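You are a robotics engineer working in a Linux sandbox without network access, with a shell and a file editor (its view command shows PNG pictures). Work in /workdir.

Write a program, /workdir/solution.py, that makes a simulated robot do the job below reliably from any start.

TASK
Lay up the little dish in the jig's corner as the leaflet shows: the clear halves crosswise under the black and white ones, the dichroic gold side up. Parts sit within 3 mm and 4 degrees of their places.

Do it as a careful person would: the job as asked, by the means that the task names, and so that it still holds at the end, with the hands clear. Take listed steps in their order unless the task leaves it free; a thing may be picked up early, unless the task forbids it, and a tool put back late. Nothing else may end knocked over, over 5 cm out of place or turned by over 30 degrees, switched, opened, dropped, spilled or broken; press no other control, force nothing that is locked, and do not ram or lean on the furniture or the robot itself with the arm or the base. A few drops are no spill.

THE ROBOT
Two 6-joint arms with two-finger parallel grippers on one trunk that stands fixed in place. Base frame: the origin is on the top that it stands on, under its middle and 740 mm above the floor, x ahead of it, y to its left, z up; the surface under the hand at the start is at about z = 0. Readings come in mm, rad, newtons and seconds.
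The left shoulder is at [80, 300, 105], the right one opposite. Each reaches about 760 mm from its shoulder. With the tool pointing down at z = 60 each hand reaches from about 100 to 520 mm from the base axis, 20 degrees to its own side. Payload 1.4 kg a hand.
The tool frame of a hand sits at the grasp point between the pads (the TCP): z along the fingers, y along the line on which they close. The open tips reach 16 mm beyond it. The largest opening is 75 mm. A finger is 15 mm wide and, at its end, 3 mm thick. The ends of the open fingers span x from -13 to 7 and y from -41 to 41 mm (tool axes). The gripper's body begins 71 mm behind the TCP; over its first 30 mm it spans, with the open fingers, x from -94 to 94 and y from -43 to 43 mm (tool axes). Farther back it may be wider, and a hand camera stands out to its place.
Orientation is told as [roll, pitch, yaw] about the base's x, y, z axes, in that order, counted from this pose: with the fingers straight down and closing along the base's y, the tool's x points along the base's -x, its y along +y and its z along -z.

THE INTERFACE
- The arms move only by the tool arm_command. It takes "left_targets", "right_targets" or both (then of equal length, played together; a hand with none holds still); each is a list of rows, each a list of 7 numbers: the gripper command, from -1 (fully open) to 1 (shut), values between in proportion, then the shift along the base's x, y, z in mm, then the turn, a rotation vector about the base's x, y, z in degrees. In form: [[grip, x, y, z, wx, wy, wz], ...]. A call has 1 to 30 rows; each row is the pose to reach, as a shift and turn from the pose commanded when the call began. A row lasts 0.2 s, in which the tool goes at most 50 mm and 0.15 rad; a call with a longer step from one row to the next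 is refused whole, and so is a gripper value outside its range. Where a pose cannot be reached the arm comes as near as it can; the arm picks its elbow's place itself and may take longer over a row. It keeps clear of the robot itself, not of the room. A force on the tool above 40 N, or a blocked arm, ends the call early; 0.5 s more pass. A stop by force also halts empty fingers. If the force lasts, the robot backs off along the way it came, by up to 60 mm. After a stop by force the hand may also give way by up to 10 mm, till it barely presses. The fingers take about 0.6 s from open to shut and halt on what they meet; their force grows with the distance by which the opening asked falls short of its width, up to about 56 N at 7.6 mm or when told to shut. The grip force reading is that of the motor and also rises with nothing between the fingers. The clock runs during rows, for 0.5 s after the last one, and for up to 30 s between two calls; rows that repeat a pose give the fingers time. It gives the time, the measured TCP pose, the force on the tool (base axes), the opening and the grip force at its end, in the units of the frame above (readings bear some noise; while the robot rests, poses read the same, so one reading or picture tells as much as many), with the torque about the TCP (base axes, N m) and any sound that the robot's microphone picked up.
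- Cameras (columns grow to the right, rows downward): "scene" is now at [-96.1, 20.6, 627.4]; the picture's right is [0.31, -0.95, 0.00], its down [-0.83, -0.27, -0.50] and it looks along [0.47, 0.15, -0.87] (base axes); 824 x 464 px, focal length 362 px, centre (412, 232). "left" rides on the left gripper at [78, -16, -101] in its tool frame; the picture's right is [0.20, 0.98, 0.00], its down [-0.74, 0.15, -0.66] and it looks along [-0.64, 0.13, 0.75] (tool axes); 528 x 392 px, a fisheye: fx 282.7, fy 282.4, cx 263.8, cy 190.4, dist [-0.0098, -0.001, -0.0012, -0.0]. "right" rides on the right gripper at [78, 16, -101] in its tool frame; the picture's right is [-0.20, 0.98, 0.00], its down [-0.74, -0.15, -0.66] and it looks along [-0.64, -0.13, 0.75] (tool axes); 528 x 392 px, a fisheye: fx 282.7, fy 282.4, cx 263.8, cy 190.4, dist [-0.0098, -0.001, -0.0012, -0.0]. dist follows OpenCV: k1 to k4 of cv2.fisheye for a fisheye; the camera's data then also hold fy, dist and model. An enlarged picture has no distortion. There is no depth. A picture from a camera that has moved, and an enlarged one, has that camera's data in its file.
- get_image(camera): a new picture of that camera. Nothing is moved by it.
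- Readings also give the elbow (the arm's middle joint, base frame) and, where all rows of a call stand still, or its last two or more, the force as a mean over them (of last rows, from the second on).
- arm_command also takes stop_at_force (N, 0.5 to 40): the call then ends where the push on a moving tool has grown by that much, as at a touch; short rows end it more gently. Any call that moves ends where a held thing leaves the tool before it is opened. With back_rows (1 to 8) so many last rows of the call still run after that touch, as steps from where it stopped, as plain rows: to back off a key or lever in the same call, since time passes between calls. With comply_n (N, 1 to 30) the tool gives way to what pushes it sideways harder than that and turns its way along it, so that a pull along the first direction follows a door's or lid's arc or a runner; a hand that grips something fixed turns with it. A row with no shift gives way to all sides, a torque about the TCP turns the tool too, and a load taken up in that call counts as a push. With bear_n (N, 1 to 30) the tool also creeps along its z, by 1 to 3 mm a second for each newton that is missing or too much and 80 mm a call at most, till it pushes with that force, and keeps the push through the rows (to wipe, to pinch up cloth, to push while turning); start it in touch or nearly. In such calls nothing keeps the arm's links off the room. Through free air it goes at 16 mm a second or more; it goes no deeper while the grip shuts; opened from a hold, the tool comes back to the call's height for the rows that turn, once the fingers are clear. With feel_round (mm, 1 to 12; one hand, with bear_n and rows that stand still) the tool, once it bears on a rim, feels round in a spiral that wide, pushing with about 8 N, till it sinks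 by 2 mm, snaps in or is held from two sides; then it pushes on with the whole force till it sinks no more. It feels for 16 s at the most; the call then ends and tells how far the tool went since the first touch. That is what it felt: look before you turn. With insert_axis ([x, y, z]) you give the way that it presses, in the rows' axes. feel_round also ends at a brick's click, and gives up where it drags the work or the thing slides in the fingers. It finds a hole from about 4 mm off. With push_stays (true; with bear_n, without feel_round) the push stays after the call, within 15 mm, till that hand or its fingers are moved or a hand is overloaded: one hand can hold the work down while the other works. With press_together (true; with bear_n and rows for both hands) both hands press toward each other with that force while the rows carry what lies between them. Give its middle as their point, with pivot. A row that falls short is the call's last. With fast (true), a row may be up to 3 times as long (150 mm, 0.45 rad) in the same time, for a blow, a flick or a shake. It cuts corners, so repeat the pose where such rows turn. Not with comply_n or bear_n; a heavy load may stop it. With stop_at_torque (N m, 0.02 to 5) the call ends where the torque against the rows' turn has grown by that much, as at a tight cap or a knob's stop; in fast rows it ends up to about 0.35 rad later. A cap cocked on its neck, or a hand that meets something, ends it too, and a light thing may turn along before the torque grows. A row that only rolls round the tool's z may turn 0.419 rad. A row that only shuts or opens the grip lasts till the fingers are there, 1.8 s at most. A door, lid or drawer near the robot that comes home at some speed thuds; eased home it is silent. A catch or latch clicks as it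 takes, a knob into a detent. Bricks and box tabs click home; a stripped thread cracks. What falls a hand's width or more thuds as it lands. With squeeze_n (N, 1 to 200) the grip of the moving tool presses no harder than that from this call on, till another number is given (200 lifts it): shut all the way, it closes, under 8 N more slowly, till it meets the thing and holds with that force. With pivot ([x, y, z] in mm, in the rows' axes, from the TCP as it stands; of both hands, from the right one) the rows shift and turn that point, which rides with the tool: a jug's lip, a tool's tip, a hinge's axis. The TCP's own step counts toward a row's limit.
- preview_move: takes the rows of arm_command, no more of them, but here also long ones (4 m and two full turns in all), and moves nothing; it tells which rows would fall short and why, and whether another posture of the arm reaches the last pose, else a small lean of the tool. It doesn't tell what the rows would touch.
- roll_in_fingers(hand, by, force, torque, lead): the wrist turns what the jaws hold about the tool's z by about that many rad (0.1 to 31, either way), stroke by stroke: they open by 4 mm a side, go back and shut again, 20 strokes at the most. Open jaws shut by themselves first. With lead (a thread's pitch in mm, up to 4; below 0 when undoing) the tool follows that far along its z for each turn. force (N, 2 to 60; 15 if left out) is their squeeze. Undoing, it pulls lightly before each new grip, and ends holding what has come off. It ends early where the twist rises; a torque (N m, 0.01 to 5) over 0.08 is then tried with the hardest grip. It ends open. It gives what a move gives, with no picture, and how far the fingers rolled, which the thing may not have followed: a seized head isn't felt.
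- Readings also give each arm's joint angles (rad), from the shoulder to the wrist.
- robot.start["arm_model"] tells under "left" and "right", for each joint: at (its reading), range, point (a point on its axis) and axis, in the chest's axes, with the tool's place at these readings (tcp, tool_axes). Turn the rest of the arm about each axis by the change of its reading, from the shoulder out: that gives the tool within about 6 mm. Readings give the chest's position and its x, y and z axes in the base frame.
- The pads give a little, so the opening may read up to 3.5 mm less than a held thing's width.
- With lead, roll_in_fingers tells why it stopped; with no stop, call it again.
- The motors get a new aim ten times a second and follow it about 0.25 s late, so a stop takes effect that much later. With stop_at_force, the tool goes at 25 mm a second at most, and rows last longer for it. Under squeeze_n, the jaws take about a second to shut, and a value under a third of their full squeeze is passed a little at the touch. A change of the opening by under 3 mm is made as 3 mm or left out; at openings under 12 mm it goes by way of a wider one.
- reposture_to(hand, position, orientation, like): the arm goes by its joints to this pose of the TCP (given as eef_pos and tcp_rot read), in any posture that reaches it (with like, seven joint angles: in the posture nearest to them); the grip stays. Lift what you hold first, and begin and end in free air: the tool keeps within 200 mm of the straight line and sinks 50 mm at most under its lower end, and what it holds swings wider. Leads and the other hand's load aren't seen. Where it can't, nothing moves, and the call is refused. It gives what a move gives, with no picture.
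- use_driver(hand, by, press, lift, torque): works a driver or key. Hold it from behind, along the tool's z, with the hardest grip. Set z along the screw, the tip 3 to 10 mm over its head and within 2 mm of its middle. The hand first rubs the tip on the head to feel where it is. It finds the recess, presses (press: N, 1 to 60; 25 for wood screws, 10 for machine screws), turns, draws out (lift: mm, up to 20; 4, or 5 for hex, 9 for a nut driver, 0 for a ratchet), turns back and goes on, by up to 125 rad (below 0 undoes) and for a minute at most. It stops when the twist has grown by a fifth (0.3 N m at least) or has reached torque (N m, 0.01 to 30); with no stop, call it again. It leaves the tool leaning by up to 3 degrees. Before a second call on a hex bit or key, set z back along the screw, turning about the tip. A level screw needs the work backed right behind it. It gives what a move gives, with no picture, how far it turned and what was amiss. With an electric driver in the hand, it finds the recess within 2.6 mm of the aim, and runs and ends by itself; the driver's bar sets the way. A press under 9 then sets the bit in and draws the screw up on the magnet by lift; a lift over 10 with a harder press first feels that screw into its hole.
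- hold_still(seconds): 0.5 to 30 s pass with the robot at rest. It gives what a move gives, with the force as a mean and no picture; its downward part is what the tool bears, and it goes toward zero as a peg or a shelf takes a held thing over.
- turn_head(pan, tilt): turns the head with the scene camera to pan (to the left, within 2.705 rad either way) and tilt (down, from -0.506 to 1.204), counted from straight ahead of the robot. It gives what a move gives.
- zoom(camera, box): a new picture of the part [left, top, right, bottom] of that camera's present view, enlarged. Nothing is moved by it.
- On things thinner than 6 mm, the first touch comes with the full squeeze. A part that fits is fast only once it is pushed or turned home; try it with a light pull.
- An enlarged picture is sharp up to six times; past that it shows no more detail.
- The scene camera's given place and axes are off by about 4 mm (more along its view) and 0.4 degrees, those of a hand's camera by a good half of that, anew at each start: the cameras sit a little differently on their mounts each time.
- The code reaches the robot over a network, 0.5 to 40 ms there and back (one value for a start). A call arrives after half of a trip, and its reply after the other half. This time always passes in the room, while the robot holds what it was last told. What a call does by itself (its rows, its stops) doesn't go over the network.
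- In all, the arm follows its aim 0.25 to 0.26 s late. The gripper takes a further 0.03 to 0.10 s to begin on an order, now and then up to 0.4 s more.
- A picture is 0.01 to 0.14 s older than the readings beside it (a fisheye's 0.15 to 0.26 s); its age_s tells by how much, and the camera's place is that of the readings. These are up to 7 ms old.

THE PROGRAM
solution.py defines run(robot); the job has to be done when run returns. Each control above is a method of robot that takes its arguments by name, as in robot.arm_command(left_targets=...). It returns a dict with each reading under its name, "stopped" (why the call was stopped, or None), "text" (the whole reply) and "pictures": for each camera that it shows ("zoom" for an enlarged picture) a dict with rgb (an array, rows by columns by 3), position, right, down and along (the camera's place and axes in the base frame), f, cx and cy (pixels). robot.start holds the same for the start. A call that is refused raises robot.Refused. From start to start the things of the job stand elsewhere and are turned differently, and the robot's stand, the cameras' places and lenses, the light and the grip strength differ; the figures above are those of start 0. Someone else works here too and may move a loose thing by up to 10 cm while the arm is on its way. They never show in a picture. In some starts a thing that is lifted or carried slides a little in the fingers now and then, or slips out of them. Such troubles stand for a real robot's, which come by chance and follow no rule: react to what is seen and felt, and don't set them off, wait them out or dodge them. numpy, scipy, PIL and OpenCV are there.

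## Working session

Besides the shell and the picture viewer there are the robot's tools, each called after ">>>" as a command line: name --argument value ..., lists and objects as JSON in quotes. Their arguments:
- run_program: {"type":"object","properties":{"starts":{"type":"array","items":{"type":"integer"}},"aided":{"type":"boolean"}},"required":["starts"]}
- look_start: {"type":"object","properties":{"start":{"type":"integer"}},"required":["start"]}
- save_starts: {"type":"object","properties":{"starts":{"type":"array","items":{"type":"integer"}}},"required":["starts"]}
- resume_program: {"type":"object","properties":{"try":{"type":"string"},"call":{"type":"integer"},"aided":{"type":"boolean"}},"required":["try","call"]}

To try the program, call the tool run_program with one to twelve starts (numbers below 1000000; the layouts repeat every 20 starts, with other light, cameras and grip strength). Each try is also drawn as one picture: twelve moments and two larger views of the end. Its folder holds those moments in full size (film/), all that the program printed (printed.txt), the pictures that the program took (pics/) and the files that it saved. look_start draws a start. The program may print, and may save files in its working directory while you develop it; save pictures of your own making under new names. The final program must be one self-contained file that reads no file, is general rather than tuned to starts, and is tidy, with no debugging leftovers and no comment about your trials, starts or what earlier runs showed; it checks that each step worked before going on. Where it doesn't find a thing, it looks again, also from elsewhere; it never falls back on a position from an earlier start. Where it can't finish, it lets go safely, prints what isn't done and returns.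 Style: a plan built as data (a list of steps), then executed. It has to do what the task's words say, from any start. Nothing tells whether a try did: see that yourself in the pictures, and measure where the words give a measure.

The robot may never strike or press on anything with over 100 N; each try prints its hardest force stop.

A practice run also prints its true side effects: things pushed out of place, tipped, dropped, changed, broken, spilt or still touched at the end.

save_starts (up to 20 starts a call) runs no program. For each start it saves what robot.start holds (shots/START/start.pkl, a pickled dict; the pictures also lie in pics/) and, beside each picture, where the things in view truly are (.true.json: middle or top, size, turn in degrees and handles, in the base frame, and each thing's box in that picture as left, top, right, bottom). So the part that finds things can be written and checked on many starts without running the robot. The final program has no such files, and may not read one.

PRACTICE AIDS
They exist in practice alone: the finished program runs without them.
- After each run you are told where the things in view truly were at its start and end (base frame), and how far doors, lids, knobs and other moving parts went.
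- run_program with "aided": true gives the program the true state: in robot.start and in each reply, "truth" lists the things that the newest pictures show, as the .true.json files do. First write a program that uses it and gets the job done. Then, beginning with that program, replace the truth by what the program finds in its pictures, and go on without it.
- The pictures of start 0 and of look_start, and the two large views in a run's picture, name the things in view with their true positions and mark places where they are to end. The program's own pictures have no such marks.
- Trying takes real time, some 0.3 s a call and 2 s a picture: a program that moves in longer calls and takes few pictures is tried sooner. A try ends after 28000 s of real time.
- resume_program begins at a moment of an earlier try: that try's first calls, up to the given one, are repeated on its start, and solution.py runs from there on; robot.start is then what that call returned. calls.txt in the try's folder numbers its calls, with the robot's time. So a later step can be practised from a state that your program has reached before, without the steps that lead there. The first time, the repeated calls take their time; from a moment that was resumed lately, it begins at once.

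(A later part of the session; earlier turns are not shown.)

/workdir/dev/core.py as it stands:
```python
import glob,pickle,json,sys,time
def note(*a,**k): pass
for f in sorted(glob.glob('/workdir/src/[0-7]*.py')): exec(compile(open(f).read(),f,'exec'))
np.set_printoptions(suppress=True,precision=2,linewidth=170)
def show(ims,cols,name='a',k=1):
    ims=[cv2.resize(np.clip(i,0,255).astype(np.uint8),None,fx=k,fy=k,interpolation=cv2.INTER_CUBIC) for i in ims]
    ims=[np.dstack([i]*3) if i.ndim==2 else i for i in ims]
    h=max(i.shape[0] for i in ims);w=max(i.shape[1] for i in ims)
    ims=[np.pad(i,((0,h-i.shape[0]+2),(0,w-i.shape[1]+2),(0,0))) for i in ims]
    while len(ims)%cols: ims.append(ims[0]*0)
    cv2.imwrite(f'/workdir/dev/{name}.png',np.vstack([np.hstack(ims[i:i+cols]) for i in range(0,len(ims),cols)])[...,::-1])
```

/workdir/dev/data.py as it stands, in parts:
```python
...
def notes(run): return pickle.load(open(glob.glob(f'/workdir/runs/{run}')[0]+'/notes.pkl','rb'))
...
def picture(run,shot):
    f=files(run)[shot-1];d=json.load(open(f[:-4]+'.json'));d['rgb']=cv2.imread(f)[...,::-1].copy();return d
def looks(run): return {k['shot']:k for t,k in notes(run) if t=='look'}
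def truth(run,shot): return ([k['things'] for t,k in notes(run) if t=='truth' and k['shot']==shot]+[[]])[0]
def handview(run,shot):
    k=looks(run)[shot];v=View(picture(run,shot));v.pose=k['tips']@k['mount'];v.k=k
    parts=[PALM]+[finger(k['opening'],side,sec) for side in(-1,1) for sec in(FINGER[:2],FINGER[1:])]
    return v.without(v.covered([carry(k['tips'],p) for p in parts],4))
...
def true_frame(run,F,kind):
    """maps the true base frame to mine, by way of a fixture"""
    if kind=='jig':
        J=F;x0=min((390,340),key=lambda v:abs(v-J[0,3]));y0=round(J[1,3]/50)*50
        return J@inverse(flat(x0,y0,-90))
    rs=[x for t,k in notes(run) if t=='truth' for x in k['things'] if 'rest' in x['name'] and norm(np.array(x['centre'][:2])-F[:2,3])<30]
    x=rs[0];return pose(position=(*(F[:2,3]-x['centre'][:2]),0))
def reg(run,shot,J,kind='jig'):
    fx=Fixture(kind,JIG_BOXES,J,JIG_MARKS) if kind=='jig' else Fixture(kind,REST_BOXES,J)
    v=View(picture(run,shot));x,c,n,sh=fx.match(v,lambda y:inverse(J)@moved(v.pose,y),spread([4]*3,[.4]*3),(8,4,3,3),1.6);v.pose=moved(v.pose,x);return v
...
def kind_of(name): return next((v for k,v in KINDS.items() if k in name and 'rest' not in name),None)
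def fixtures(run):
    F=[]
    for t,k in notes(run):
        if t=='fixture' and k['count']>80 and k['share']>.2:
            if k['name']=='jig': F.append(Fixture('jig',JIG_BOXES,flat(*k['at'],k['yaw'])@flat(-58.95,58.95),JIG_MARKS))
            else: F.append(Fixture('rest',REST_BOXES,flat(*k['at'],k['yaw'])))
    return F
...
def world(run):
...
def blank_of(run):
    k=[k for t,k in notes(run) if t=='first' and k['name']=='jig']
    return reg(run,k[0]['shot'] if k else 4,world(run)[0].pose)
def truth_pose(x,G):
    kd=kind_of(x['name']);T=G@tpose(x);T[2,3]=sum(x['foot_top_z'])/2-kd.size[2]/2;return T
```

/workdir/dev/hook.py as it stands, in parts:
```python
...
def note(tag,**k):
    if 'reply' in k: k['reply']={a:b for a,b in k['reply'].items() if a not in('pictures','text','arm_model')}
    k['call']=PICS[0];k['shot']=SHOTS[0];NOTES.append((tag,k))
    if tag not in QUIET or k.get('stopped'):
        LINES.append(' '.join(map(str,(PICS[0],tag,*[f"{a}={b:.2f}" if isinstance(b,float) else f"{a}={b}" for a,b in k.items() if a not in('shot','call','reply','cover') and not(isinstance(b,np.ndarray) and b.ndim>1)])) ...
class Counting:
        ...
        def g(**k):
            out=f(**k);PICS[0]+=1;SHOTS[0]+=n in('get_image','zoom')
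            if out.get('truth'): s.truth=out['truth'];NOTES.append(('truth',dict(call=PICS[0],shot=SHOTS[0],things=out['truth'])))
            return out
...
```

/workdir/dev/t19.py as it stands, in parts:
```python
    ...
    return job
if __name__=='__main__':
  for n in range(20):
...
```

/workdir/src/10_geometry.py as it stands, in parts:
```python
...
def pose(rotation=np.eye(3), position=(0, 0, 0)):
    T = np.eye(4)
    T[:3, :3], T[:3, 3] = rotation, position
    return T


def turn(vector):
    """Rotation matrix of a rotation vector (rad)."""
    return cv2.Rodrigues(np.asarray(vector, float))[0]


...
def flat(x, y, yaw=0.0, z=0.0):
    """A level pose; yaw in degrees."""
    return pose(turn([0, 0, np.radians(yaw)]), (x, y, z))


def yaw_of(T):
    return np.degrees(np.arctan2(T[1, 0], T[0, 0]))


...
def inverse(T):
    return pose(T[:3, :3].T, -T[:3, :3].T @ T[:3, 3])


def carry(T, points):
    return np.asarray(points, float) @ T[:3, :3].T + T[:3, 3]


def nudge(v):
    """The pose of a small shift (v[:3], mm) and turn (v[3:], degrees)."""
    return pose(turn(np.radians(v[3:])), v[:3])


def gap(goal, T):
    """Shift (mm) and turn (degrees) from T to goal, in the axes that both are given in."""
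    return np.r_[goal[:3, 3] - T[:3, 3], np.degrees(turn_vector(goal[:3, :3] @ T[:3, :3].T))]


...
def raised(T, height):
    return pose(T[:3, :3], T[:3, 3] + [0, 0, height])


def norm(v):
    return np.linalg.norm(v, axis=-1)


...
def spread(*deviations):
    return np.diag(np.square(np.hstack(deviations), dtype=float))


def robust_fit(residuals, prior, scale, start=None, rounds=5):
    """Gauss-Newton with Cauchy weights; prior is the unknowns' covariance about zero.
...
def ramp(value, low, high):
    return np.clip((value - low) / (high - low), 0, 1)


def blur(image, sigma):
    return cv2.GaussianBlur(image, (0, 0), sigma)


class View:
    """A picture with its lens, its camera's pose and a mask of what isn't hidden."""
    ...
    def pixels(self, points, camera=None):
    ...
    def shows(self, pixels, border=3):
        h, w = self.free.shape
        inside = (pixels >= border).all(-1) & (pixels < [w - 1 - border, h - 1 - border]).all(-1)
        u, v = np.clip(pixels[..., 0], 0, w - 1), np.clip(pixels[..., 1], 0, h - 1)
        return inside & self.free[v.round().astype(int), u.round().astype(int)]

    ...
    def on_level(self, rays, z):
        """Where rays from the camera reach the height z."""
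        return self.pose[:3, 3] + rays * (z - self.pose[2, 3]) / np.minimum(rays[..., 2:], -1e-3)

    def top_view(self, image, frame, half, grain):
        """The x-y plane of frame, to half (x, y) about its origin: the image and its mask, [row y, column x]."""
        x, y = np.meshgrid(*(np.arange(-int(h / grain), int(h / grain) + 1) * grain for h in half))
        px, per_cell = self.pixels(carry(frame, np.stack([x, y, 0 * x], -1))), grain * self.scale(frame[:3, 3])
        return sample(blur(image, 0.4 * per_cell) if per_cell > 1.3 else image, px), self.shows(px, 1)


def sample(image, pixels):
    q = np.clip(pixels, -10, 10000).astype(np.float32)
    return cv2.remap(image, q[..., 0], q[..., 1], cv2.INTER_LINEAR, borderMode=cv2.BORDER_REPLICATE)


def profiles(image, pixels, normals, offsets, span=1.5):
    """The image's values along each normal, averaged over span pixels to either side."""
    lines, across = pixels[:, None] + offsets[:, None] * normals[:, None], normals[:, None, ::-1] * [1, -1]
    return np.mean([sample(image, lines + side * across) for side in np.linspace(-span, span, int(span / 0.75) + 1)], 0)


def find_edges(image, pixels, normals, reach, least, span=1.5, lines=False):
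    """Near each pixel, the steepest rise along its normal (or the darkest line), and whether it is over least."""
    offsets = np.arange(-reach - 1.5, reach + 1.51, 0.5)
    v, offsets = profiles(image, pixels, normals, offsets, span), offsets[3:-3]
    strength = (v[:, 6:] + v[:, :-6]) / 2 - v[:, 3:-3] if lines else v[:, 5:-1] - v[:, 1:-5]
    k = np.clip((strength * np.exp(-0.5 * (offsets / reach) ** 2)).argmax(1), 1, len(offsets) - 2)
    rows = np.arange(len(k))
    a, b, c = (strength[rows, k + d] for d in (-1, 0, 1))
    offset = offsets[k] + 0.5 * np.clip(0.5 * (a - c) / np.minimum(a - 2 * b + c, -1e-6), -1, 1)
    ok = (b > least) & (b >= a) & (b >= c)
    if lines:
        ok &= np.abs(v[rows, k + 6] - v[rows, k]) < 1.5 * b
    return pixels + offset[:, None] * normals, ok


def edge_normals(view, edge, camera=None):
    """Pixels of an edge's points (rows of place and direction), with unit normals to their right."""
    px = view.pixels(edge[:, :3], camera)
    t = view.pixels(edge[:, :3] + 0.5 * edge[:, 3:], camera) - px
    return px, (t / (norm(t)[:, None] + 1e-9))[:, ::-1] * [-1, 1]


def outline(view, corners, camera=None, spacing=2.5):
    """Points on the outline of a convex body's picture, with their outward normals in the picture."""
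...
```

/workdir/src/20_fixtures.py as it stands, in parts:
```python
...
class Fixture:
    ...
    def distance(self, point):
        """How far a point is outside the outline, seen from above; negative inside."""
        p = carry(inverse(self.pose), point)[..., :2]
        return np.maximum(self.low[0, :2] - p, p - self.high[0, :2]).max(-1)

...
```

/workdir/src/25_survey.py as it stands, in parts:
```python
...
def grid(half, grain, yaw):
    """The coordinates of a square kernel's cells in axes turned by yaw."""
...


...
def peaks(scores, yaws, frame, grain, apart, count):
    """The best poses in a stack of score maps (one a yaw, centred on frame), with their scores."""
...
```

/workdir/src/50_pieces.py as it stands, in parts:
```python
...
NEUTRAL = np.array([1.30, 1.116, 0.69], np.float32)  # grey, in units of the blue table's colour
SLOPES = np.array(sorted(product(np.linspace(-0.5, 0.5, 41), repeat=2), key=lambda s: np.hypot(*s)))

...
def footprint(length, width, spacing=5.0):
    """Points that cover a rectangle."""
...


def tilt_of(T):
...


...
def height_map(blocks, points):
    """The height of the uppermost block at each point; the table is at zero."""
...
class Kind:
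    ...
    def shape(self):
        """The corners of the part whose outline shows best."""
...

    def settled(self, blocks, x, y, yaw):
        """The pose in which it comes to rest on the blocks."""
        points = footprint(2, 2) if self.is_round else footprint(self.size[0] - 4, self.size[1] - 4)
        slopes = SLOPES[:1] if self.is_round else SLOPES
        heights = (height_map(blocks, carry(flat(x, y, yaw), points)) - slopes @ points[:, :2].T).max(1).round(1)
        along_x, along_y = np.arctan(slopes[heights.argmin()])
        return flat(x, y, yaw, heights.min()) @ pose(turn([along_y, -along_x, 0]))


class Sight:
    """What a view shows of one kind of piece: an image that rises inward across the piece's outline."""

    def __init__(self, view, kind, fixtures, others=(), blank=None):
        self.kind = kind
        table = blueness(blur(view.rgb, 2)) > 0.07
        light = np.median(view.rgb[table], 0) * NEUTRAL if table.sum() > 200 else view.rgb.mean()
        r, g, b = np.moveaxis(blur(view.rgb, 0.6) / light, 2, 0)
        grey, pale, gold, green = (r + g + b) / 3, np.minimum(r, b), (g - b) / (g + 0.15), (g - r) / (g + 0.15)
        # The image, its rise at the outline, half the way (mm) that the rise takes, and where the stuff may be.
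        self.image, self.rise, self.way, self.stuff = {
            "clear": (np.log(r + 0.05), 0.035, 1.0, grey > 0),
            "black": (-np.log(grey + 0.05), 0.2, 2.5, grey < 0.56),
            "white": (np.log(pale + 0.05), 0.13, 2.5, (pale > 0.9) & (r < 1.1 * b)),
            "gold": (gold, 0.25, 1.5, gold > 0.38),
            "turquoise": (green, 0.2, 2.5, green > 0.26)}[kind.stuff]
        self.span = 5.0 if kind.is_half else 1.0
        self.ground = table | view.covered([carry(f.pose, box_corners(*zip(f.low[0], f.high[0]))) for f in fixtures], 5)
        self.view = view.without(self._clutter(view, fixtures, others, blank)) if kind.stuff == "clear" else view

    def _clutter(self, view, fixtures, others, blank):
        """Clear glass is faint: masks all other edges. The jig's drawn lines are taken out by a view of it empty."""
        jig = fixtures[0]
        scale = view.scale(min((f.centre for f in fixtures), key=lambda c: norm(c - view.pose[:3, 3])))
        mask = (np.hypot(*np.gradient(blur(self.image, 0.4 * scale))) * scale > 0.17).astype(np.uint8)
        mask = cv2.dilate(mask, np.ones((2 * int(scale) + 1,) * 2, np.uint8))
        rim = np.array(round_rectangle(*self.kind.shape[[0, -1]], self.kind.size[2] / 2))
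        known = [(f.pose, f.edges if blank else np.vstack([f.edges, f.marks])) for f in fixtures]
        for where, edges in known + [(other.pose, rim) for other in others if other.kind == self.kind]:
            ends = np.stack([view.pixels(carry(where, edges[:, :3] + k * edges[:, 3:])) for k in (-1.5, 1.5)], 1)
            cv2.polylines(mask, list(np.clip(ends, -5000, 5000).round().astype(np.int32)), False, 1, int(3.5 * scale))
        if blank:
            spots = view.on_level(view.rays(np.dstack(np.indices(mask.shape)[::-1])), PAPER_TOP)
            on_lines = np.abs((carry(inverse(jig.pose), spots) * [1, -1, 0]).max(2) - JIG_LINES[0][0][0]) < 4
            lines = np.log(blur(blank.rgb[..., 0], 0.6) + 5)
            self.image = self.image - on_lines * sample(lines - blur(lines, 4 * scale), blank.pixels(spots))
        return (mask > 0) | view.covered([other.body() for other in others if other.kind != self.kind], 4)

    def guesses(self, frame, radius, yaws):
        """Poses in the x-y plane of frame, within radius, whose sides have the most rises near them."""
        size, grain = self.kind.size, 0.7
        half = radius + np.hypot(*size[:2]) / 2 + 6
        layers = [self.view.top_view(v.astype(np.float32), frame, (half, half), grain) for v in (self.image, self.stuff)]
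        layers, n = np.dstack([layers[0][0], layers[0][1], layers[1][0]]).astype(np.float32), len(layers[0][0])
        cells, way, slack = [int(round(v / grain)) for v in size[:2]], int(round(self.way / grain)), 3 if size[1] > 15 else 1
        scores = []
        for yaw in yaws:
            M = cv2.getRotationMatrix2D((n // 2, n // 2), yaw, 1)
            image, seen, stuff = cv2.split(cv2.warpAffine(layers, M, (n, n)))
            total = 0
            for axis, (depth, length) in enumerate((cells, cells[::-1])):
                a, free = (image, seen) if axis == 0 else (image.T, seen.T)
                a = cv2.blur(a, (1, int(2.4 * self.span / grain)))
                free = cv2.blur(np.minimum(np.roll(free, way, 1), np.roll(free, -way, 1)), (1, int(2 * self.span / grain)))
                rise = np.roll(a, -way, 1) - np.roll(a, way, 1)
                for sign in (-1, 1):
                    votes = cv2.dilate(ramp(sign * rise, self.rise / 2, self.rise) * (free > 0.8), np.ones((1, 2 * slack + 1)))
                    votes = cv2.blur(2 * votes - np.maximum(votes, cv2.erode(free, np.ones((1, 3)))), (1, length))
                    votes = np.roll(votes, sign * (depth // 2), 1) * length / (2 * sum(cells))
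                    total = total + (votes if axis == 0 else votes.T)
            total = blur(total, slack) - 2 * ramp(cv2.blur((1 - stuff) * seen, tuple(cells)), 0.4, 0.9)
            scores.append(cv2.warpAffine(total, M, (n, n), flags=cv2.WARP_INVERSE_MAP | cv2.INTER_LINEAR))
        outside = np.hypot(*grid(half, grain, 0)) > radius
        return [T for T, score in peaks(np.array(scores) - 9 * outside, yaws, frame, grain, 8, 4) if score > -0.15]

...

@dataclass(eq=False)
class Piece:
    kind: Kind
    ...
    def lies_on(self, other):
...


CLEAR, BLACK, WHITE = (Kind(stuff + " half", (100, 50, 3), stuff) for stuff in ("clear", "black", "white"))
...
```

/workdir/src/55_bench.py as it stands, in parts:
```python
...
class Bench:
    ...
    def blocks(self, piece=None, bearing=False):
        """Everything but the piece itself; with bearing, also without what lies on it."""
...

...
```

View /workdir/dev/a.png

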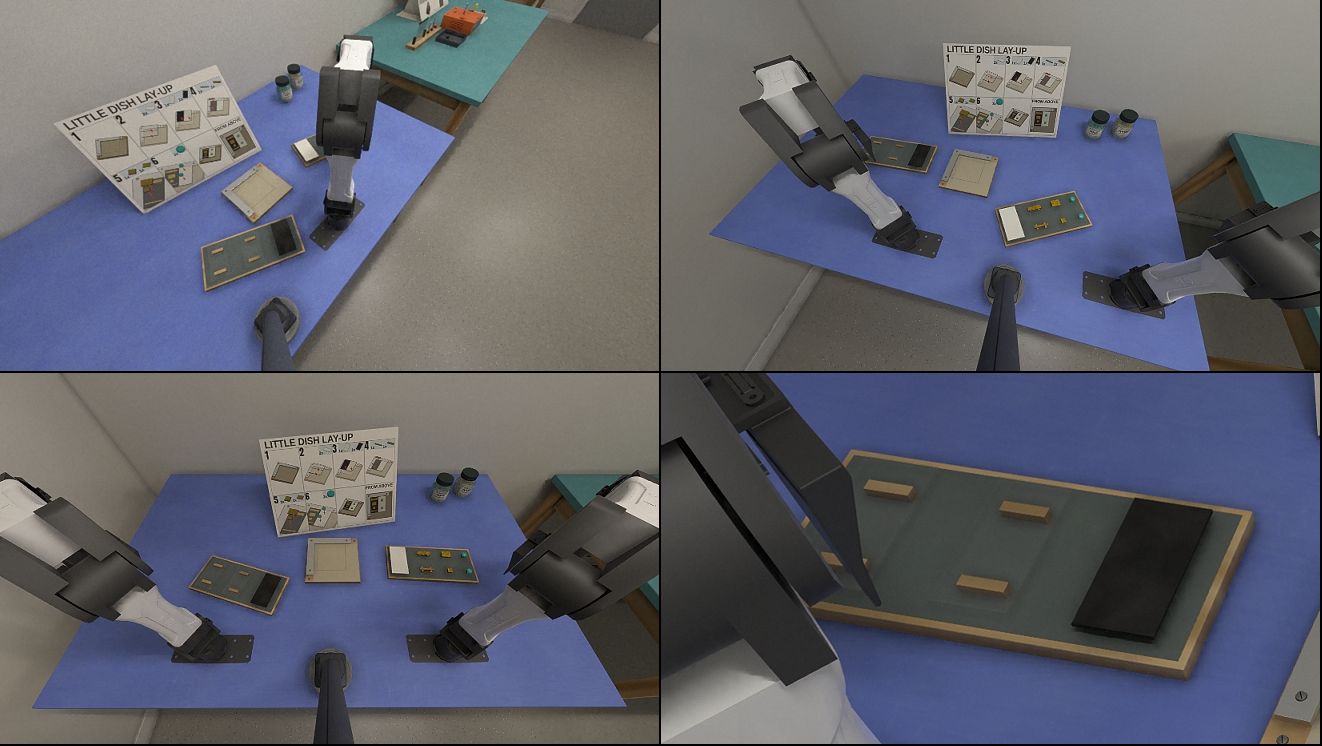

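```bash
cd /workdir && sed -i 's/isinstance(b,float)/isinstance(b,(float,np.floating))/' dev/hook.py && cat > dev/n.py <<'EOF'
"""python3 dev/n.py run from to [tags...] : compact notes"""
import pickle,sys,glob,numpy as np
np.set_printoptions(suppress=True,precision=1,linewidth=200)
N=pickle.load(open(glob.glob(f'/workdir/runs/{sys.argv[1]}')[0]+'/notes.pkl','rb'));a,b=int(sys.argv[2]),int(sys.argv[3]);tags=sys.argv[4:]
skip={x[1:] for x in tags if x[0]=='-'}|{'move','truth','look','fixture','jig_view','mount'};tags=[x for x in tags if x[0]!='-']
for t,k in N:
    if a<=k['call']<=b and (t in tags if tags else t not in skip):
        f=lambda v:f'{v:.2f}' if isinstance(v,(float,np.floating)) else ' '.join(str(v).split())
        print(f"{k['call']}/{k['shot']}",t,*[f(v) if x in('name','why') else f'{x}={f(v)}' for x,v in k.items() if x not in('shot','call','reply','cover') and not(isinstance(v,np.ndarray) and v.ndim>1)])
EOF
python3 dev/n.py 012_start27 310 400 -search | head -40; echo; python3 dev/n.py 012_start55 12 100 | head -50
```

```text
313/200 confirm clear half pro=0.64 contra=0.29 d=[-0.7 -0.9 -1.5 -3.2 -1.1 0.5]
313/200 confirm clear half pro=0.85 contra=0.06 d=[-0.2 -0.2 -0.5 -0.5 -0.2 -0.3]
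313/200 steer k=0 off=[-0.6 0.8 -0.6 0.2 0.5 0.6] strain=-0.25
316/200 TROUBLE something is under the fingers
324/206 confirm clear half pro=0.64 contra=0.31 d=[ 1.4 -3.8 -3.1 -2. 2.9 -1.3]
324/206 confirm clear half pro=0.64 contra=0.00 d=[ 1.2 -3.7 -0.5 0.9 -2. 0.5]
324/206 state errors=[('cle', 6.0, 8.3, 2.2)]
324/206 grasp clear half side=right shift=0 angle=0 gap=8.00 lean=0 at=[ 356.6 -209.4 14.6] to=[ 355.9 -209.4 12. ]
327/207 confirm clear half pro=0.70 contra=0.26 d=[ 0.1 -1.1 -2.6 -3. 4.9 -1.7]
327/207 confirm clear half pro=0.92 contra=0.04 d=[ 0.4 -0.3 -0.9 0.8 5.2 -2.1]
331/208 confirm clear half pro=0.66 contra=0.26 d=[-0.5 -0.8 -1.7 -3.6 -0.3 0.4]
331/208 confirm clear half pro=0.79 contra=0.11 d=[-0.4 -0.4 -1.6 -1.6 0.2 -0.2]
331/208 steer k=0 off=[ 0.8 2. -0.3 1.7 0. 0.1] strain=0.10
334/209 confirm clear half pro=0.71 contra=0.21 d=[-0.1 -0.3 -0.1 -2.1 -0.5 0.6]
334/209 confirm clear half pro=0.76 contra=0.14 d=[-0.2 -0.1 -0.6 -0.6 -0.3 0.3]
334/209 TROUBLE the clear half has moved
342/215 confirm clear half pro=0.62 contra=0.33 d=[ 1.5 -3.7 -3.2 -2.3 2.8 -1.6]
342/215 confirm clear half pro=0.63 contra=0.00 d=[ 1.3 -3.7 -0.7 0.6 -2. 0.2]
342/215 state errors=[('cle', 6.1, 8.3, 2.3)]
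342/215 grasp clear half side=right shift=0 angle=0 gap=8.00 lean=0 at=[ 356.7 -209.5 14.5] to=[ 355.9 -209.4 12. ]
346/216 confirm clear half pro=0.64 contra=0.33 d=[ 0. -1.2 -2.5 -2.9 4.9 -1.8]
346/216 confirm clear half pro=0.92 contra=0.04 d=[ 0.3 -0.3 -0.5 1. 5.2 -2.2]
351/217 confirm clear half pro=0.67 contra=0.24 d=[-0.5 -0.7 -2. -3.9 -0.3 0.5]
351/217 confirm clear half pro=0.78 contra=0.12 d=[-0.3 -0.2 -1.7 -1.6 0.4 -0.1]
351/217 steer k=0 off=[ 0.2 -0.2 -0.9 1.5 -0.5 0.4] strain=0.70
355/218 confirm clear half pro=0.67 contra=0.25 d=[-0.2 -0.5 -0.3 -2.3 -0.7 0.7]
355/218 confirm clear half pro=0.75 contra=0.15 d=[-0.3 -0.3 -0.9 -0.7 -0.5 0.2]
355/218 steer k=1 off=[ 1.1 -0.5 2.8 2.4 1.3 -1.7] strain=0.90
357/219 confirm clear half pro=0.71 contra=0.22 d=[ 0.7 0.4 2.7 0.1 0.5 -0.3]
357/219 confirm clear half pro=0.88 contra=0.03 d=[-0.1 -0.2 -0. 0. -0. -0.2]
357/219 steer k=2 off=[-0.8 0.6 -0.6 -0.3 0.3 0.2] strain=0.32
360/219 TROUBLE something is under the fingers
368/225 confirm clear half pro=0.67 contra=0.32 d=[ 1.4 -3.7 -2.7 -0.9 -3.9 -0.9]
368/225 confirm clear half pro=0.96 contra=0.03 d=[ 0.8 -3.8 -0.6 0.2 -0.5 0.1]
368/225 state errors=[('cle', 6.2, 10.8, 1.2)]
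368/225 grasp clear half side=right shift=0 angle=0 gap=3.50 lean=0 at=[ 354.2 -209.6 14.1] to=[ 355.9 -209.4 12. ]
371/226 confirm clear half pro=0.56 contra=0.28 d=[ 2.5 -0.8 -2.1 -1.1 -3.3 -0.9]
371/226 confirm clear half pro=0.79 contra=0.04 d=[ 3.1 0.2 -0.3 2.3 -2.1 -1.8]
375/227 confirm clear half pro=0.61 contra=0.29 d=[-0.7 -1. -1.8 -3.4 -1.2 0.7]
375/227 confirm clear half pro=0.76 contra=0.13 d=[-0.6 -0.6 -1.6 -1.2 -0.8 -0. ]

13/9 confirm clear half pro=0.81 contra=0.00 d=[ 0.4 -0.7 0. 0. 0.1 0.3]
17/10 confirm clear half pro=0.61 contra=0.00 d=[ 0.1 -0.2 -0. 0. 0. -0.6]
17/10 steer k=0 off=[ 0.1 1. -1.6 0. 0. 0.4] strain=0.03
19/11 steer k=0 off=[-0.5 -1.2 1.3 0.1 -0.2 0.2] strain=0.09
21/12 steer k=1 off=[-0.1 -0.6 -0.7 -0. 0.1 -0.3] strain=-0.10
23/12 gripped clear half opening=49.10 off=[-0.2 -0.6 0.7]
25/12 TROUBLE the clear half slipped out of the fingers
26/12 released clear half at=[-97.2 -90.3 48.6] tips=47.96
34/17 search clear half radius=125 pro=0.00 contra=0.00 at=[225.7 175.5 22.1] yaw=-27.00 tilt=0.00
35/18 search clear half radius=125 pro=0.03 contra=0.12 at=[420.4 -21.1 17.4] yaw=-84.59 tilt=0.00
36/19 search clear half radius=125 pro=0.03 contra=0.02 at=[287.4 345.3 22.1] yaw=-26.10 tilt=0.00
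37/20 search clear half radius=125 pro=0.00 contra=0.00 at=[225.6 175.7 22.1] yaw=-27.00 tilt=0.00
38/21 search clear half radius=125 pro=0.00 contra=0.00 at=[225.6 175.6 22.1] yaw=-27.00 tilt=0.00
42/22 search clear half radius=125 pro=0.76 contra=0.03 at=[303.6 175.6 14.2] yaw=-55.81 tilt=18.69
44/23 state errors=[]
44/23 grasp clear half side=left shift=0 angle=0 gap=8.00 lean=0 at=[303.6 175.6 14.2] to=[364.1 -6.5 12. ]
47/24 confirm clear half pro=0.76 contra=0.01 d=[ 0.7 1.5 1.3 -0.2 -1.2 -1. ]
51/25 confirm clear half pro=0.70 contra=0.01 d=[ 0.6 0.8 -0.2 -0.9 -2. -0.3]
51/25 steer k=0 off=[-1.4 0.9 0.9 0.6 2. 0.3] strain=1.00
54/26 confirm clear half pro=0.64 contra=0.04 d=[ 0.3 0.5 0.3 -0.3 -0.7 -0.1]
54/26 steer k=1 off=[-0.9 0.6 -0.4 0.3 0.8 -0.1] strain=0.29
58/27 steer k=0 off=[-0.3 0.9 0.4 0. -0. -0.2] strain=-0.03
60/27 gripped clear half opening=49.10 off=[ 0.9 0.2 -0.3]
62/27 TROUBLE the clear half slipped out of the fingers
63/27 released clear half at=[ 34.3 -41.1 50.8] tips=51.15
71/32 search clear half radius=125 pro=0.72 contra=0.00 at=[346.2 39.8 17. ] yaw=-83.81 tilt=4.80
72/33 confirm clear half pro=0.72 contra=0.00 d=[-0.7 -0.1 -0.6 0.2 1. 0.2]
72/33 state errors=[]
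72/33 grasp clear half side=left shift=0 angle=0 gap=3.50 lean=0 at=[345.6 39.7 16.4] to=[364.1 -6.5 12. ]
75/34 confirm clear half pro=0.61 contra=0.27 d=[-0.1 0.4 -0.5 1.9 -1.9 -0.4]
75/34 confirm clear half pro=0.61 contra=0.27 d=[ 0.3 0.2 -1.6 1.1 -0.9 -0.6]
75/34 search clear half radius=12 pro=0.61 contra=0.27 at=[345.5 40.1 15.8] yaw=-83.98 tilt=6.47
75/34 TROUBLE the clear half isn't where it was
82/39 search clear half radius=125 pro=0.72 contra=0.00 at=[346.4 39.9 16.8] yaw=-83.80 tilt=4.83
83/40 confirm clear half pro=0.72 contra=0.00 d=[-0.9 -0.2 -0.4 0.1 1. 0.2]
83/40 state errors=[]
83/40 grasp clear half side=left shift=0 angle=0 gap=3.50 lean=0 at=[345.6 39.7 16.4] to=[364.1 -6.5 12. ]
86/41 confirm clear half pro=0.60 contra=0.27 d=[-0.8 0.2 -0.6 2. -3.2 -0. ]
86/41 confirm clear half pro=0.59 contra=0.27 d=[-0.8 0.3 -0.2 2.3 -2.7 -0.1]
86/41 search clear half radius=12 pro=0.59 contra=0.28 at=[344.7 40. 16. ] yaw=-83.35 tilt=6.65
86/41 TROUBLE the clear half isn't where it was
93/46 search clear half radius=125 pro=0.71 contra=0.00 at=[346.5 39.9 16.6] yaw=-83.83 tilt=4.79
94/47 confirm clear half pro=0.72 contra=0.00 d=[-0.9 -0.2 -0.3 0.2 1.1 0.3]
94/47 state errors=[]
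94/47 grasp clear half side=left shift=0 angle=0 gap=3.50 lean=0 at=[345.6 39.7 16.4] to=[364.1 -6.5 12. ]
97/48 confirm clear half pro=0.61 contra=0.27 d=[-0.8 0.4 -0.1 2.3 -2.7 -0.3]
97/48 confirm clear half pro=0.60 contra=0.27 d=[-0.8 0.4 -0.1 2.3 -2.5 -0.3]
97/48 search clear half radius=12 pro=0.60 contra=0.27 at=[344.7 40.1 16.1] yaw=-83.50 tilt=6.73
97/48 TROUBLE the clear half isn't where it was
```

```bash
cd /workdir && cat >> dev/data.py <<'EOF'
def anyview(run,shot):
    if shot in looks(run): return handview(run,shot)
    v=View(picture(run,shot));jv=[k for t,k in notes(run) if t=='jig_view' and k['shot']==shot]
    if jv: v.pose=jv[0]['pose']
    return v
def enhanced(v,T,half=(85,60),g=.5):
    im,seen=v.top_view(np.log(v.rgb[...,0]+6),T,half,g);return (np.clip(128+(blur(im,.7)-blur(im,10))*900,0,255)*(.5+.5*seen))[::-1]
EOF
python3 - <<'EOF'
exec(open('/workdir/dev/data.py').read())
ims=[]
for run,shots in(('012_start27',(206,207,208,225)),('012_start55',(32,34,17,22))):
    J=fixtures(run)[0].pose
    for s in shots:
        v=anyview(run,s);x=[x for x in truth(run,s) if 'clear' in x['name'] and x['centre'][2]!=21][0];print(x['centre'],x['yaw'],x['tilt'])
        U=truth_pose(x,true_frame(run,J,'jig'));im=np.dstack([enhanced(v,raised(U,1.5))]*3)
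        for a,b in product((-100,100),(-50,50)): cv2.circle(im,(170+a,120+b),2,(255,0,0),-1)
        ims.append(im)
show(ims,4)
EOF
```

```text
[356.0, -206.0, 14.0] 0.0 0
[356.0, -206.0, 14.0] 0.0 0
[356.0, -206.0, 14.0] 0.0 0
[356.0, -206.0, 14.0] 0.0 0
[338.0, 41.0, 18.0] -174.0 5
[338.0, 41.0, 18.0] -174.0 5
[297.0, 176.0, 16.0] -144.0 18
[297.0, 176.0, 16.0] -144.0 18
```

View /workdir/dev/a.png

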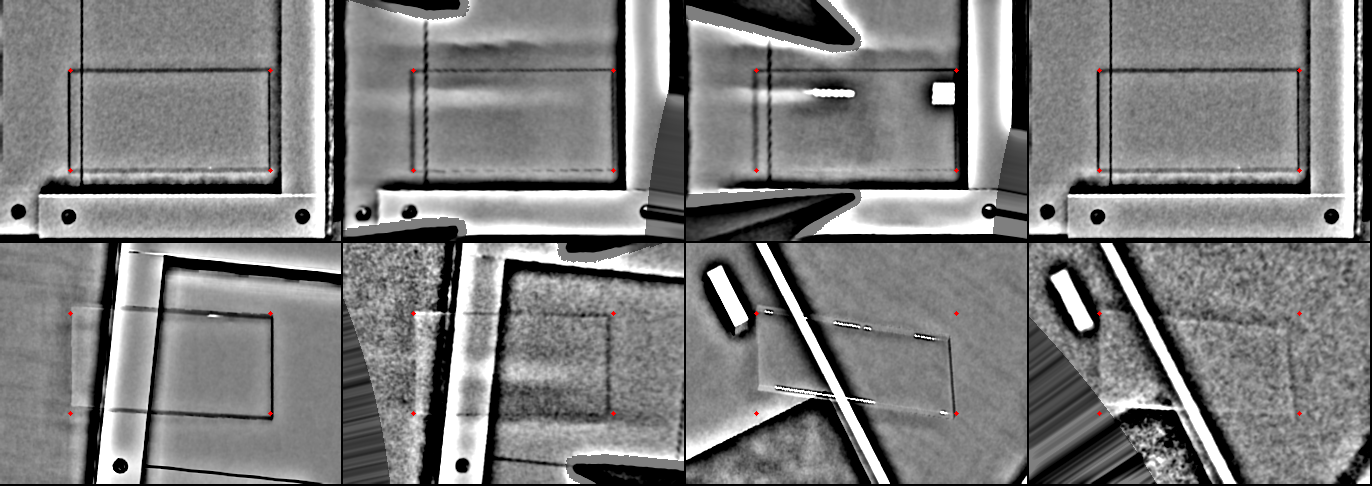

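```bash
cd /workdir && python3 - <<'EOF'
p='src/10_geometry.py';s=open(p).read()
a=s.index("def find_edges");b=s.index("def edge_normals")
s=s[:a]+'''def strongest(strength, offsets, reach):
    """Each row's peak, nearer ones preferred: its offset, its index and its height (zero if it is no peak)."""
    k = np.clip((strength * np.exp(-0.5 * (offsets / reach) ** 2)).argmax(1), 1, len(offsets) - 2)
    a, b, c = (strength[np.arange(len(k)), k + d] for d in (-1, 0, 1))
    between = np.clip(0.5 * (a - c) / np.minimum(a - 2 * b + c, -1e-6), -1, 1)
    return offsets[k] + between * (offsets[1] - offsets[0]), k, b * (b >= a) * (b >= c)


def find_edges(image, pixels, normals, reach, least, lines=False):
    """Near each pixel, the steepest rise along its normal (or the darkest line), and whether it is over least."""
    offsets = np.arange(-reach - 1.5, reach + 1.51, 0.5)
    v = profiles(image, pixels, normals, offsets)
    offset, k, height = strongest((v[:, 6:] + v[:, :-6]) / 2 - v[:, 3:-3] if lines else v[:, 5:-1] - v[:, 1:-5], offsets[3:-3], reach)
    ok = height > least
    if lines:
        ok &= np.abs(v[np.arange(len(k)), k + 6] - v[np.arange(len(k)), k]) < 1.5 * height
    return pixels + offset[:, None] * normals, ok


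'''+s[b:]
open(p,'w').write(s)
p='src/50_pieces.py';s=open(p).read()
s=s.replace("SLOPES = np.array(sorted(product(np.linspace(-0.5, 0.5, 41), repeat=2), key=lambda s: np.hypot(*s)))",
"GRAIN = 0.7  # mm between the samples across a piece's edge\nSLOPES = np.array(sorted(product(np.sinh(np.linspace(-2.4, 2.4, 41)) / 7, repeat=2), key=lambda s: np.hypot(*s)))")
a=s.index("    def settled(self");b=s.index("class Sight")
s=s[:a]+'''    def settled(self, blocks, x, y, yaw):
        """The pose in which it comes to rest on the blocks: the one that leaves its middle lowest."""
        whole = footprint(2, 2) if self.is_round else footprint(self.size[0] - 4, self.size[1] - 4, 4)
        slopes, slope = SLOPES[:1] if self.is_round else SLOPES, np.zeros(2)
        for _ in range(2):
            points = whole / np.hypot(1, [*slope, 0])
            heights = (height_map(blocks, carry(flat(x, y, yaw), points)) - slopes @ points[:, :2].T).max(1).round(1)
            slope = slopes[heights.argmin()]
            if norm(slope) < 0.15:
                break
        return flat(x, y, yaw, heights.min()) @ pose(turn(np.arctan([slope[1], -slope[0], 0])))


'''+s[b:]
s=s.replace('''        # The image, its rise at the outline, half the way (mm) that the rise takes, and where the stuff may be.
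        self.image, self.rise, self.way, self.stuff = {
            "clear": (np.log(r + 0.05), 0.035, 1.0, grey > 0),
            "black": (-np.log(grey + 0.05), 0.2, 2.5, grey < 0.56),
            "white": (np.log(pale + 0.05), 0.13, 2.5, (pale > 0.9) & (r < 1.1 * b)),
            "gold": (gold, 0.25, 1.5, gold > 0.38),
            "turquoise": (green, 0.2, 2.5, green > 0.26)}[kind.stuff]
        self.span = 5.0 if kind.is_half else 1.0
''','''        # The image, its rise at the outline, half the samples that the rise takes, and where the stuff may be.
        self.image, self.rise, self.way, self.stuff = {
            "clear": (np.log((2 * r + g) / 3 + 0.05), 0.008, 2, grey > 0),
            "black": (-np.log(grey + 0.05), 0.2, 3, grey < 0.56),
            "white": (np.log(pale + 0.05), 0.13, 3, (pale > 0.9) & (r < 1.1 * b)),
            "gold": (gold, 0.25, 2, gold > 0.38),
            "turquoise": (green, 0.2, 3, green > 0.26)}[kind.stuff]
        self.span = 8.0 if kind.stuff == "clear" else 4.0 if kind.is_half else 1.0  # mm along the edge to average
''')
s=s.replace("lines = np.log(blur(blank.rgb[..., 0], 0.6) + 5)","lines = np.log(blur(2 * blank.rgb[..., 0] + blank.rgb[..., 1], 0.6) + 15)")
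a=s.index("    def guesses(");b=s.index("@dataclass(eq=False)\nclass Piece")
s=s[:a]+'''    def _strength(self, v, seen, way):
        """How much of an edge there is at each sample of rows that run inward; from one up it is beyond doubt."""
        def at(k):
            return np.roll(v, -k, 1)

        rise = at(way) - at(-way)
        if self.kind.stuff != "clear":
            return rise / self.rise * np.sqrt(self.way / way)
        # Glass shows as a thin dark line or a slight, sharp step; a shadow's slope is neither.
        line = (at(2) + at(-2)) / 2 - v
        step = at(2) - at(-2) - np.maximum(at(5) - at(2), at(-2) - at(-5))
        noise = np.median(np.abs(line[seen])) if seen.any() else 1.0
        return np.maximum(line, 0.7 * step) / np.clip(NZ * noise, self.rise, 0.03)

    def guesses(self, frame, radius, yaws):
        """Poses in the x-y plane of frame, within radius, whose sides have the most edges near them."""
        half = radius + np.hypot(*self.kind.size[:2]) / 2 + 6
        (image, seen), (stuff, _) = (self.view.top_view(v.astype(np.float32), frame, (half, half), GRAIN) for v in (self.image, self.stuff))
        layers, n = np.dstack([image, seen, stuff]).astype(np.float32), len(image)
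        cells = [int(round(v / GRAIN)) for v in self.kind.size[:2]]
        slack, span, scores = 2 if cells[1] > 20 else 1, int(self.span / GRAIN) * 2 + 1, []
        for yaw in yaws:
            M = cv2.getRotationMatrix2D((n // 2, n // 2), yaw, 1)
            image, seen, stuff = cv2.split(cv2.warpAffine(layers, M, (n, n)))
            total = 0
            for quarter in range(4):  # each side in turn, as the left one
                depth, length = cells[::-1] if quarter % 2 else cells
                free = cv2.blur(np.ascontiguousarray(np.rot90(seen, quarter)), (3, span)) > 0.7
                strength = self._strength(cv2.blur(np.ascontiguousarray(np.rot90(image, quarter)), (1, span)), free, self.way)
                votes = cv2.dilate(ramp(strength, 0.6, 1) * free, np.ones((1, 2 * slack + 1)))
                votes = cv2.blur(votes - 0.4 * free * (1 - votes), (1, length))
                total = total + np.rot90(np.roll(votes, depth // 2, 1), -quarter) * length / (2 * sum(cells))
            total = blur(total.astype(np.float32), slack) - 2 * ramp(cv2.blur((1 - stuff) * seen, tuple(cells)), 0.4, 0.9)
            scores.append(cv2.warpAffine(total, M, (n, n), flags=cv2.WARP_INVERSE_MAP | cv2.INTER_LINEAR))
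        outside = np.hypot(*grid(half, GRAIN, 0)) > radius
        return [T for T, score in peaks(np.array(scores) - 9 * outside, yaws, frame, GRAIN, 8, 4) if score > 0.05]

    def _across(self, T, reach, way):
        """Points of the outline at T, their inward normals, and pixels, edge strengths and visibility along those."""
        points, outward = outline(self.view, carry(T, self.kind.shape), spacing=2.5 if self.kind.is_half else 1.0)
        px, scale, n = self.view.pixels(points), self.view.scale(T[:3, 3]), int(reach / GRAIN) + 1
        offsets = np.arange(-n - 5, n + 6) * GRAIN * scale
        v = profiles(self.image, px, -outward, offsets, self.span * scale)
        seen = profiles(self.view.free.astype(np.float32), px, -outward, offsets, self.span * scale) > 0.7
        seen &= self.view.shows(px)[:, None] | (np.abs(px - self.view.centre) < self.view.centre - 4).all(1)[:, None]
        seen &= np.roll(seen, 1, 1) & np.roll(seen, -1, 1)
        seen[:, :5] = seen[:, -5:] = False
        return points, px, -outward, offsets[5:-5], (self._strength(v, seen, way) * seen)[:, 5:-5], seen[:, 5:-5]

    def fit(self, T, prior, reaches=(6, 4, 2.5, 1.5)):
        """The pose near T whose outline lies on the picture's edges; prior is the doubt about T in its own axes."""
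        x = np.zeros(6)
        for reach in reaches:
            points, px, inward, offsets, strength, _ = self._across(T @ nudge(x), reach, 1)
            offset, _, height = strongest(np.minimum(strength, 1 + 0.2 * strength), offsets, offsets[-1])
            points, found, ok = carry(inverse(T @ nudge(x)), points), px + offset[:, None] * inward, height > 0.7
            x = robust_fit(lambda v: ((self.view.pixels(carry(T @ nudge(v), points)) - found) * inward).sum(1)[ok],
                           prior, offsets[-1] / 6, x, 3)[0]
        return T @ nudge(x)

    def votes(self, T):
        """The shares of the outline that speak for and against a piece at T; the rest is hidden."""
        _, px, inward, offsets, strength, seen = self._across(T, 6, self.way)
        middle = len(offsets) // 2
        votes, seen = ramp(strength[:, middle - 1:middle + 2].max(1), 0.6, 1), seen[:, middle]
        within = self.view.pixels(carry(raised(T, 0.8 * self.kind.size[2]), 0.65 * footprint(*self.kind.size[:2], 3)))
        for mask, spots in ((self.stuff, within[self.view.shows(within)]), (self.ground, (px + 1.3 * offsets[0] * inward)[seen])):
            if len(spots) and sample(mask.astype(np.float32), spots[None]).mean() < 0.45:
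                return 0.0, 1.0
        return (votes * seen).mean(), ((1 - votes) * seen).mean()

    def fit_resting(self, blocks, T):
        """Like fit, for a piece that lies on the blocks about where T is."""
        for _ in range(2):
            resting = self.kind.settled(blocks, *T[:2, 3], yaw_of(T))
            resting[:2, 3] = self.view.on_level(T[:3, 3] - self.view.pose[:3, 3], resting[2, 3])[:2]
            lean = 0.2 + min(tilt_of(resting) / 5, 3)
            T = self.fit(resting, spread(5, 5, lean / 2, lean, lean, 0.01 if self.kind.is_round else 6))
            if norm(gap(T, resting)[:2]) < 1.5 or tilt_of(resting) < 1:
                break
        return T

    def find(self, blocks, near, radius, turns):
        """Poses within radius and turns (degrees) of near in which the piece may lie, the likeliest first."""
        kind, starts, middle = self.kind, [], self.kind.shape[:, 2].mean()
        turns = 0 if kind.is_round else min(turns, kind.period / 2)
        for guess in self.guesses(flat(*near[:2, 3], yaw_of(near), near[2, 3] + middle), radius, np.arange(-turns, turns + 1, 3.0)):
            ray, heights = guess[:3, 3] - self.view.pose[:3, 3], range(27, -1, -3)
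            options = [kind.settled(blocks, *self.view.on_level(ray, z + middle)[:2], yaw_of(guess)) for z in heights]
            options = [raised(T, z - T[2, 3]) for T, z in zip(options, heights) if abs(T[2, 3] - z) <= 2]
            if kind.is_half:  # a leaning one has another outline than the guess
                options.append(self.fit(raised(guess, -middle), spread(10, 10, 6, 20, 20, 8), (14, 10, 7, 5, 3)))
            for T in options:
                if all(norm(gap(T, other)) > 3.5 for other in starts):
                    starts.append(T)
        found = [self.fit_resting(blocks, T) for T in starts]
        return sorted(found, key=lambda T: np.dot(self.votes(T), (-1, 0.5)) - 0.002 * T[2, 3] + 0.005 * tilt_of(T))


NZ = 5.0


'''+s[b:]
open(p,'w').write(s)
EOF
cat > dev/t20.py <<'EOF'
exec(open('/workdir/dev/data.py').read())
import random
def cases():
    out=[]
    for run in [os.path.basename(d) for d in sorted(glob.glob('runs/01[012]_*'))]:
        F=world(run)[:3];L=looks(run);jv=[k['shot'] for t,k in notes(run) if t in('jig_view','inspect')]
        for s in list(L)+jv:
            tr=truth(run,s)
            if s in L and (L[s]['opening']<55 or L[s]['tips'][2,3]<28): continue
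            out.append((run,s))
    random.seed(1);random.shuffle(out);return out
def setup(run,s):
    F=world(run)[:3];L=looks(run)
    v=anyview(run,s) if s in L or run[2]=='2' else reg(run,s,F[0].pose)
    fx=F[0] if s not in L else min(F,key=lambda f:norm(f.pose[:3,3]-L[s]['fixture'][:3,3]))
    G=true_frame(run,fx.pose,fx.name);P=[(Piece(kind_of(x['name']),truth_pose(x,G)),x) for x in truth(run,s) if kind_of(x['name'])]
    bl=None
    if s not in L: bl=blank_of(run) if run[2]=='1' else anyview(run,[k['shot'] for t,k in notes(run) if t=='jig_view'][0])
    return F,v,fx,P,bl
if __name__=='__main__':
    R={};rng=np.random.default_rng(0)
    for run,s in cases()[:int(sys.argv[1])]:
        F,v,fx,P,bl=setup(run,s);cam='scene' if bl else 'hand'
        for p,x in P:
            if p.kind is not CLEAR or x['tilt'] or fx.distance(p.pose[:3,3])>0 or norm(p.pose[:2,3]-v.pose[:2,3])>(150 if not bl else 999): continue
            others=[q for q,_ in P if q is not p]
            if any(q.kind.is_half and q.lies_on(p) for q in others): continue
            S=Sight(v,CLEAR,F,others,bl);blocks=[b for f in F for b in f.blocks()]
            p.pose[2,3]=12 if fx.name=='jig' else 19
            for NZ in(3.5,5,7):
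                T=S.fit_resting(blocks,p.pose@flat(*rng.normal(0,1,3)));R.setdefault((cam,fx.name,NZ),[]).append((*S.votes(T),norm(gap(T,p.pose)[:2]),abs(gap(T,p.pose)[5])))
                N=p.pose@flat(rng.uniform(-15,15),rng.choice([-20,20]),rng.choice([-30,30]));g=S.find(blocks,N,12,12)
                R.setdefault((cam,fx.name+' null',NZ),[]).append((*S.votes(g[0]),0,0) if g else (0,1,0,0))
    for k in sorted(R):
        a=np.array(R[k]);print(k,len(a),'pro',np.percentile(a[:,0],[0,10,50,90,100]),'contra',np.percentile(a[:,1],[0,50,90,100]),*(('err',np.percentile(a[:,2],[50,90,100]),np.percentile(a[:,3],[90,100])) if 'null' not in k[1] else ()))
EOF
time python3 dev/t20.py 220
```

```text
Traceback (most recent call last):
  File "/workdir/dev/t20.py", line 22, in <module>
    for run,s in cases()[:int(sys.argv[1])]:
                 ~~~~~^^
  File "/workdir/dev/t20.py", line 6, in cases
    F=world(run)[:3];L=looks(run);jv=[k['shot'] for t,k in notes(run) if t in('jig_view','inspect')]
      ~~~~~^^^^^
  File "<string>", line 44, in world
  File "<string>", line 25, in true_frame
IndexError: list index out of range

real	0m2.097s
user	0m2.081s
sys	0m0.091s
```

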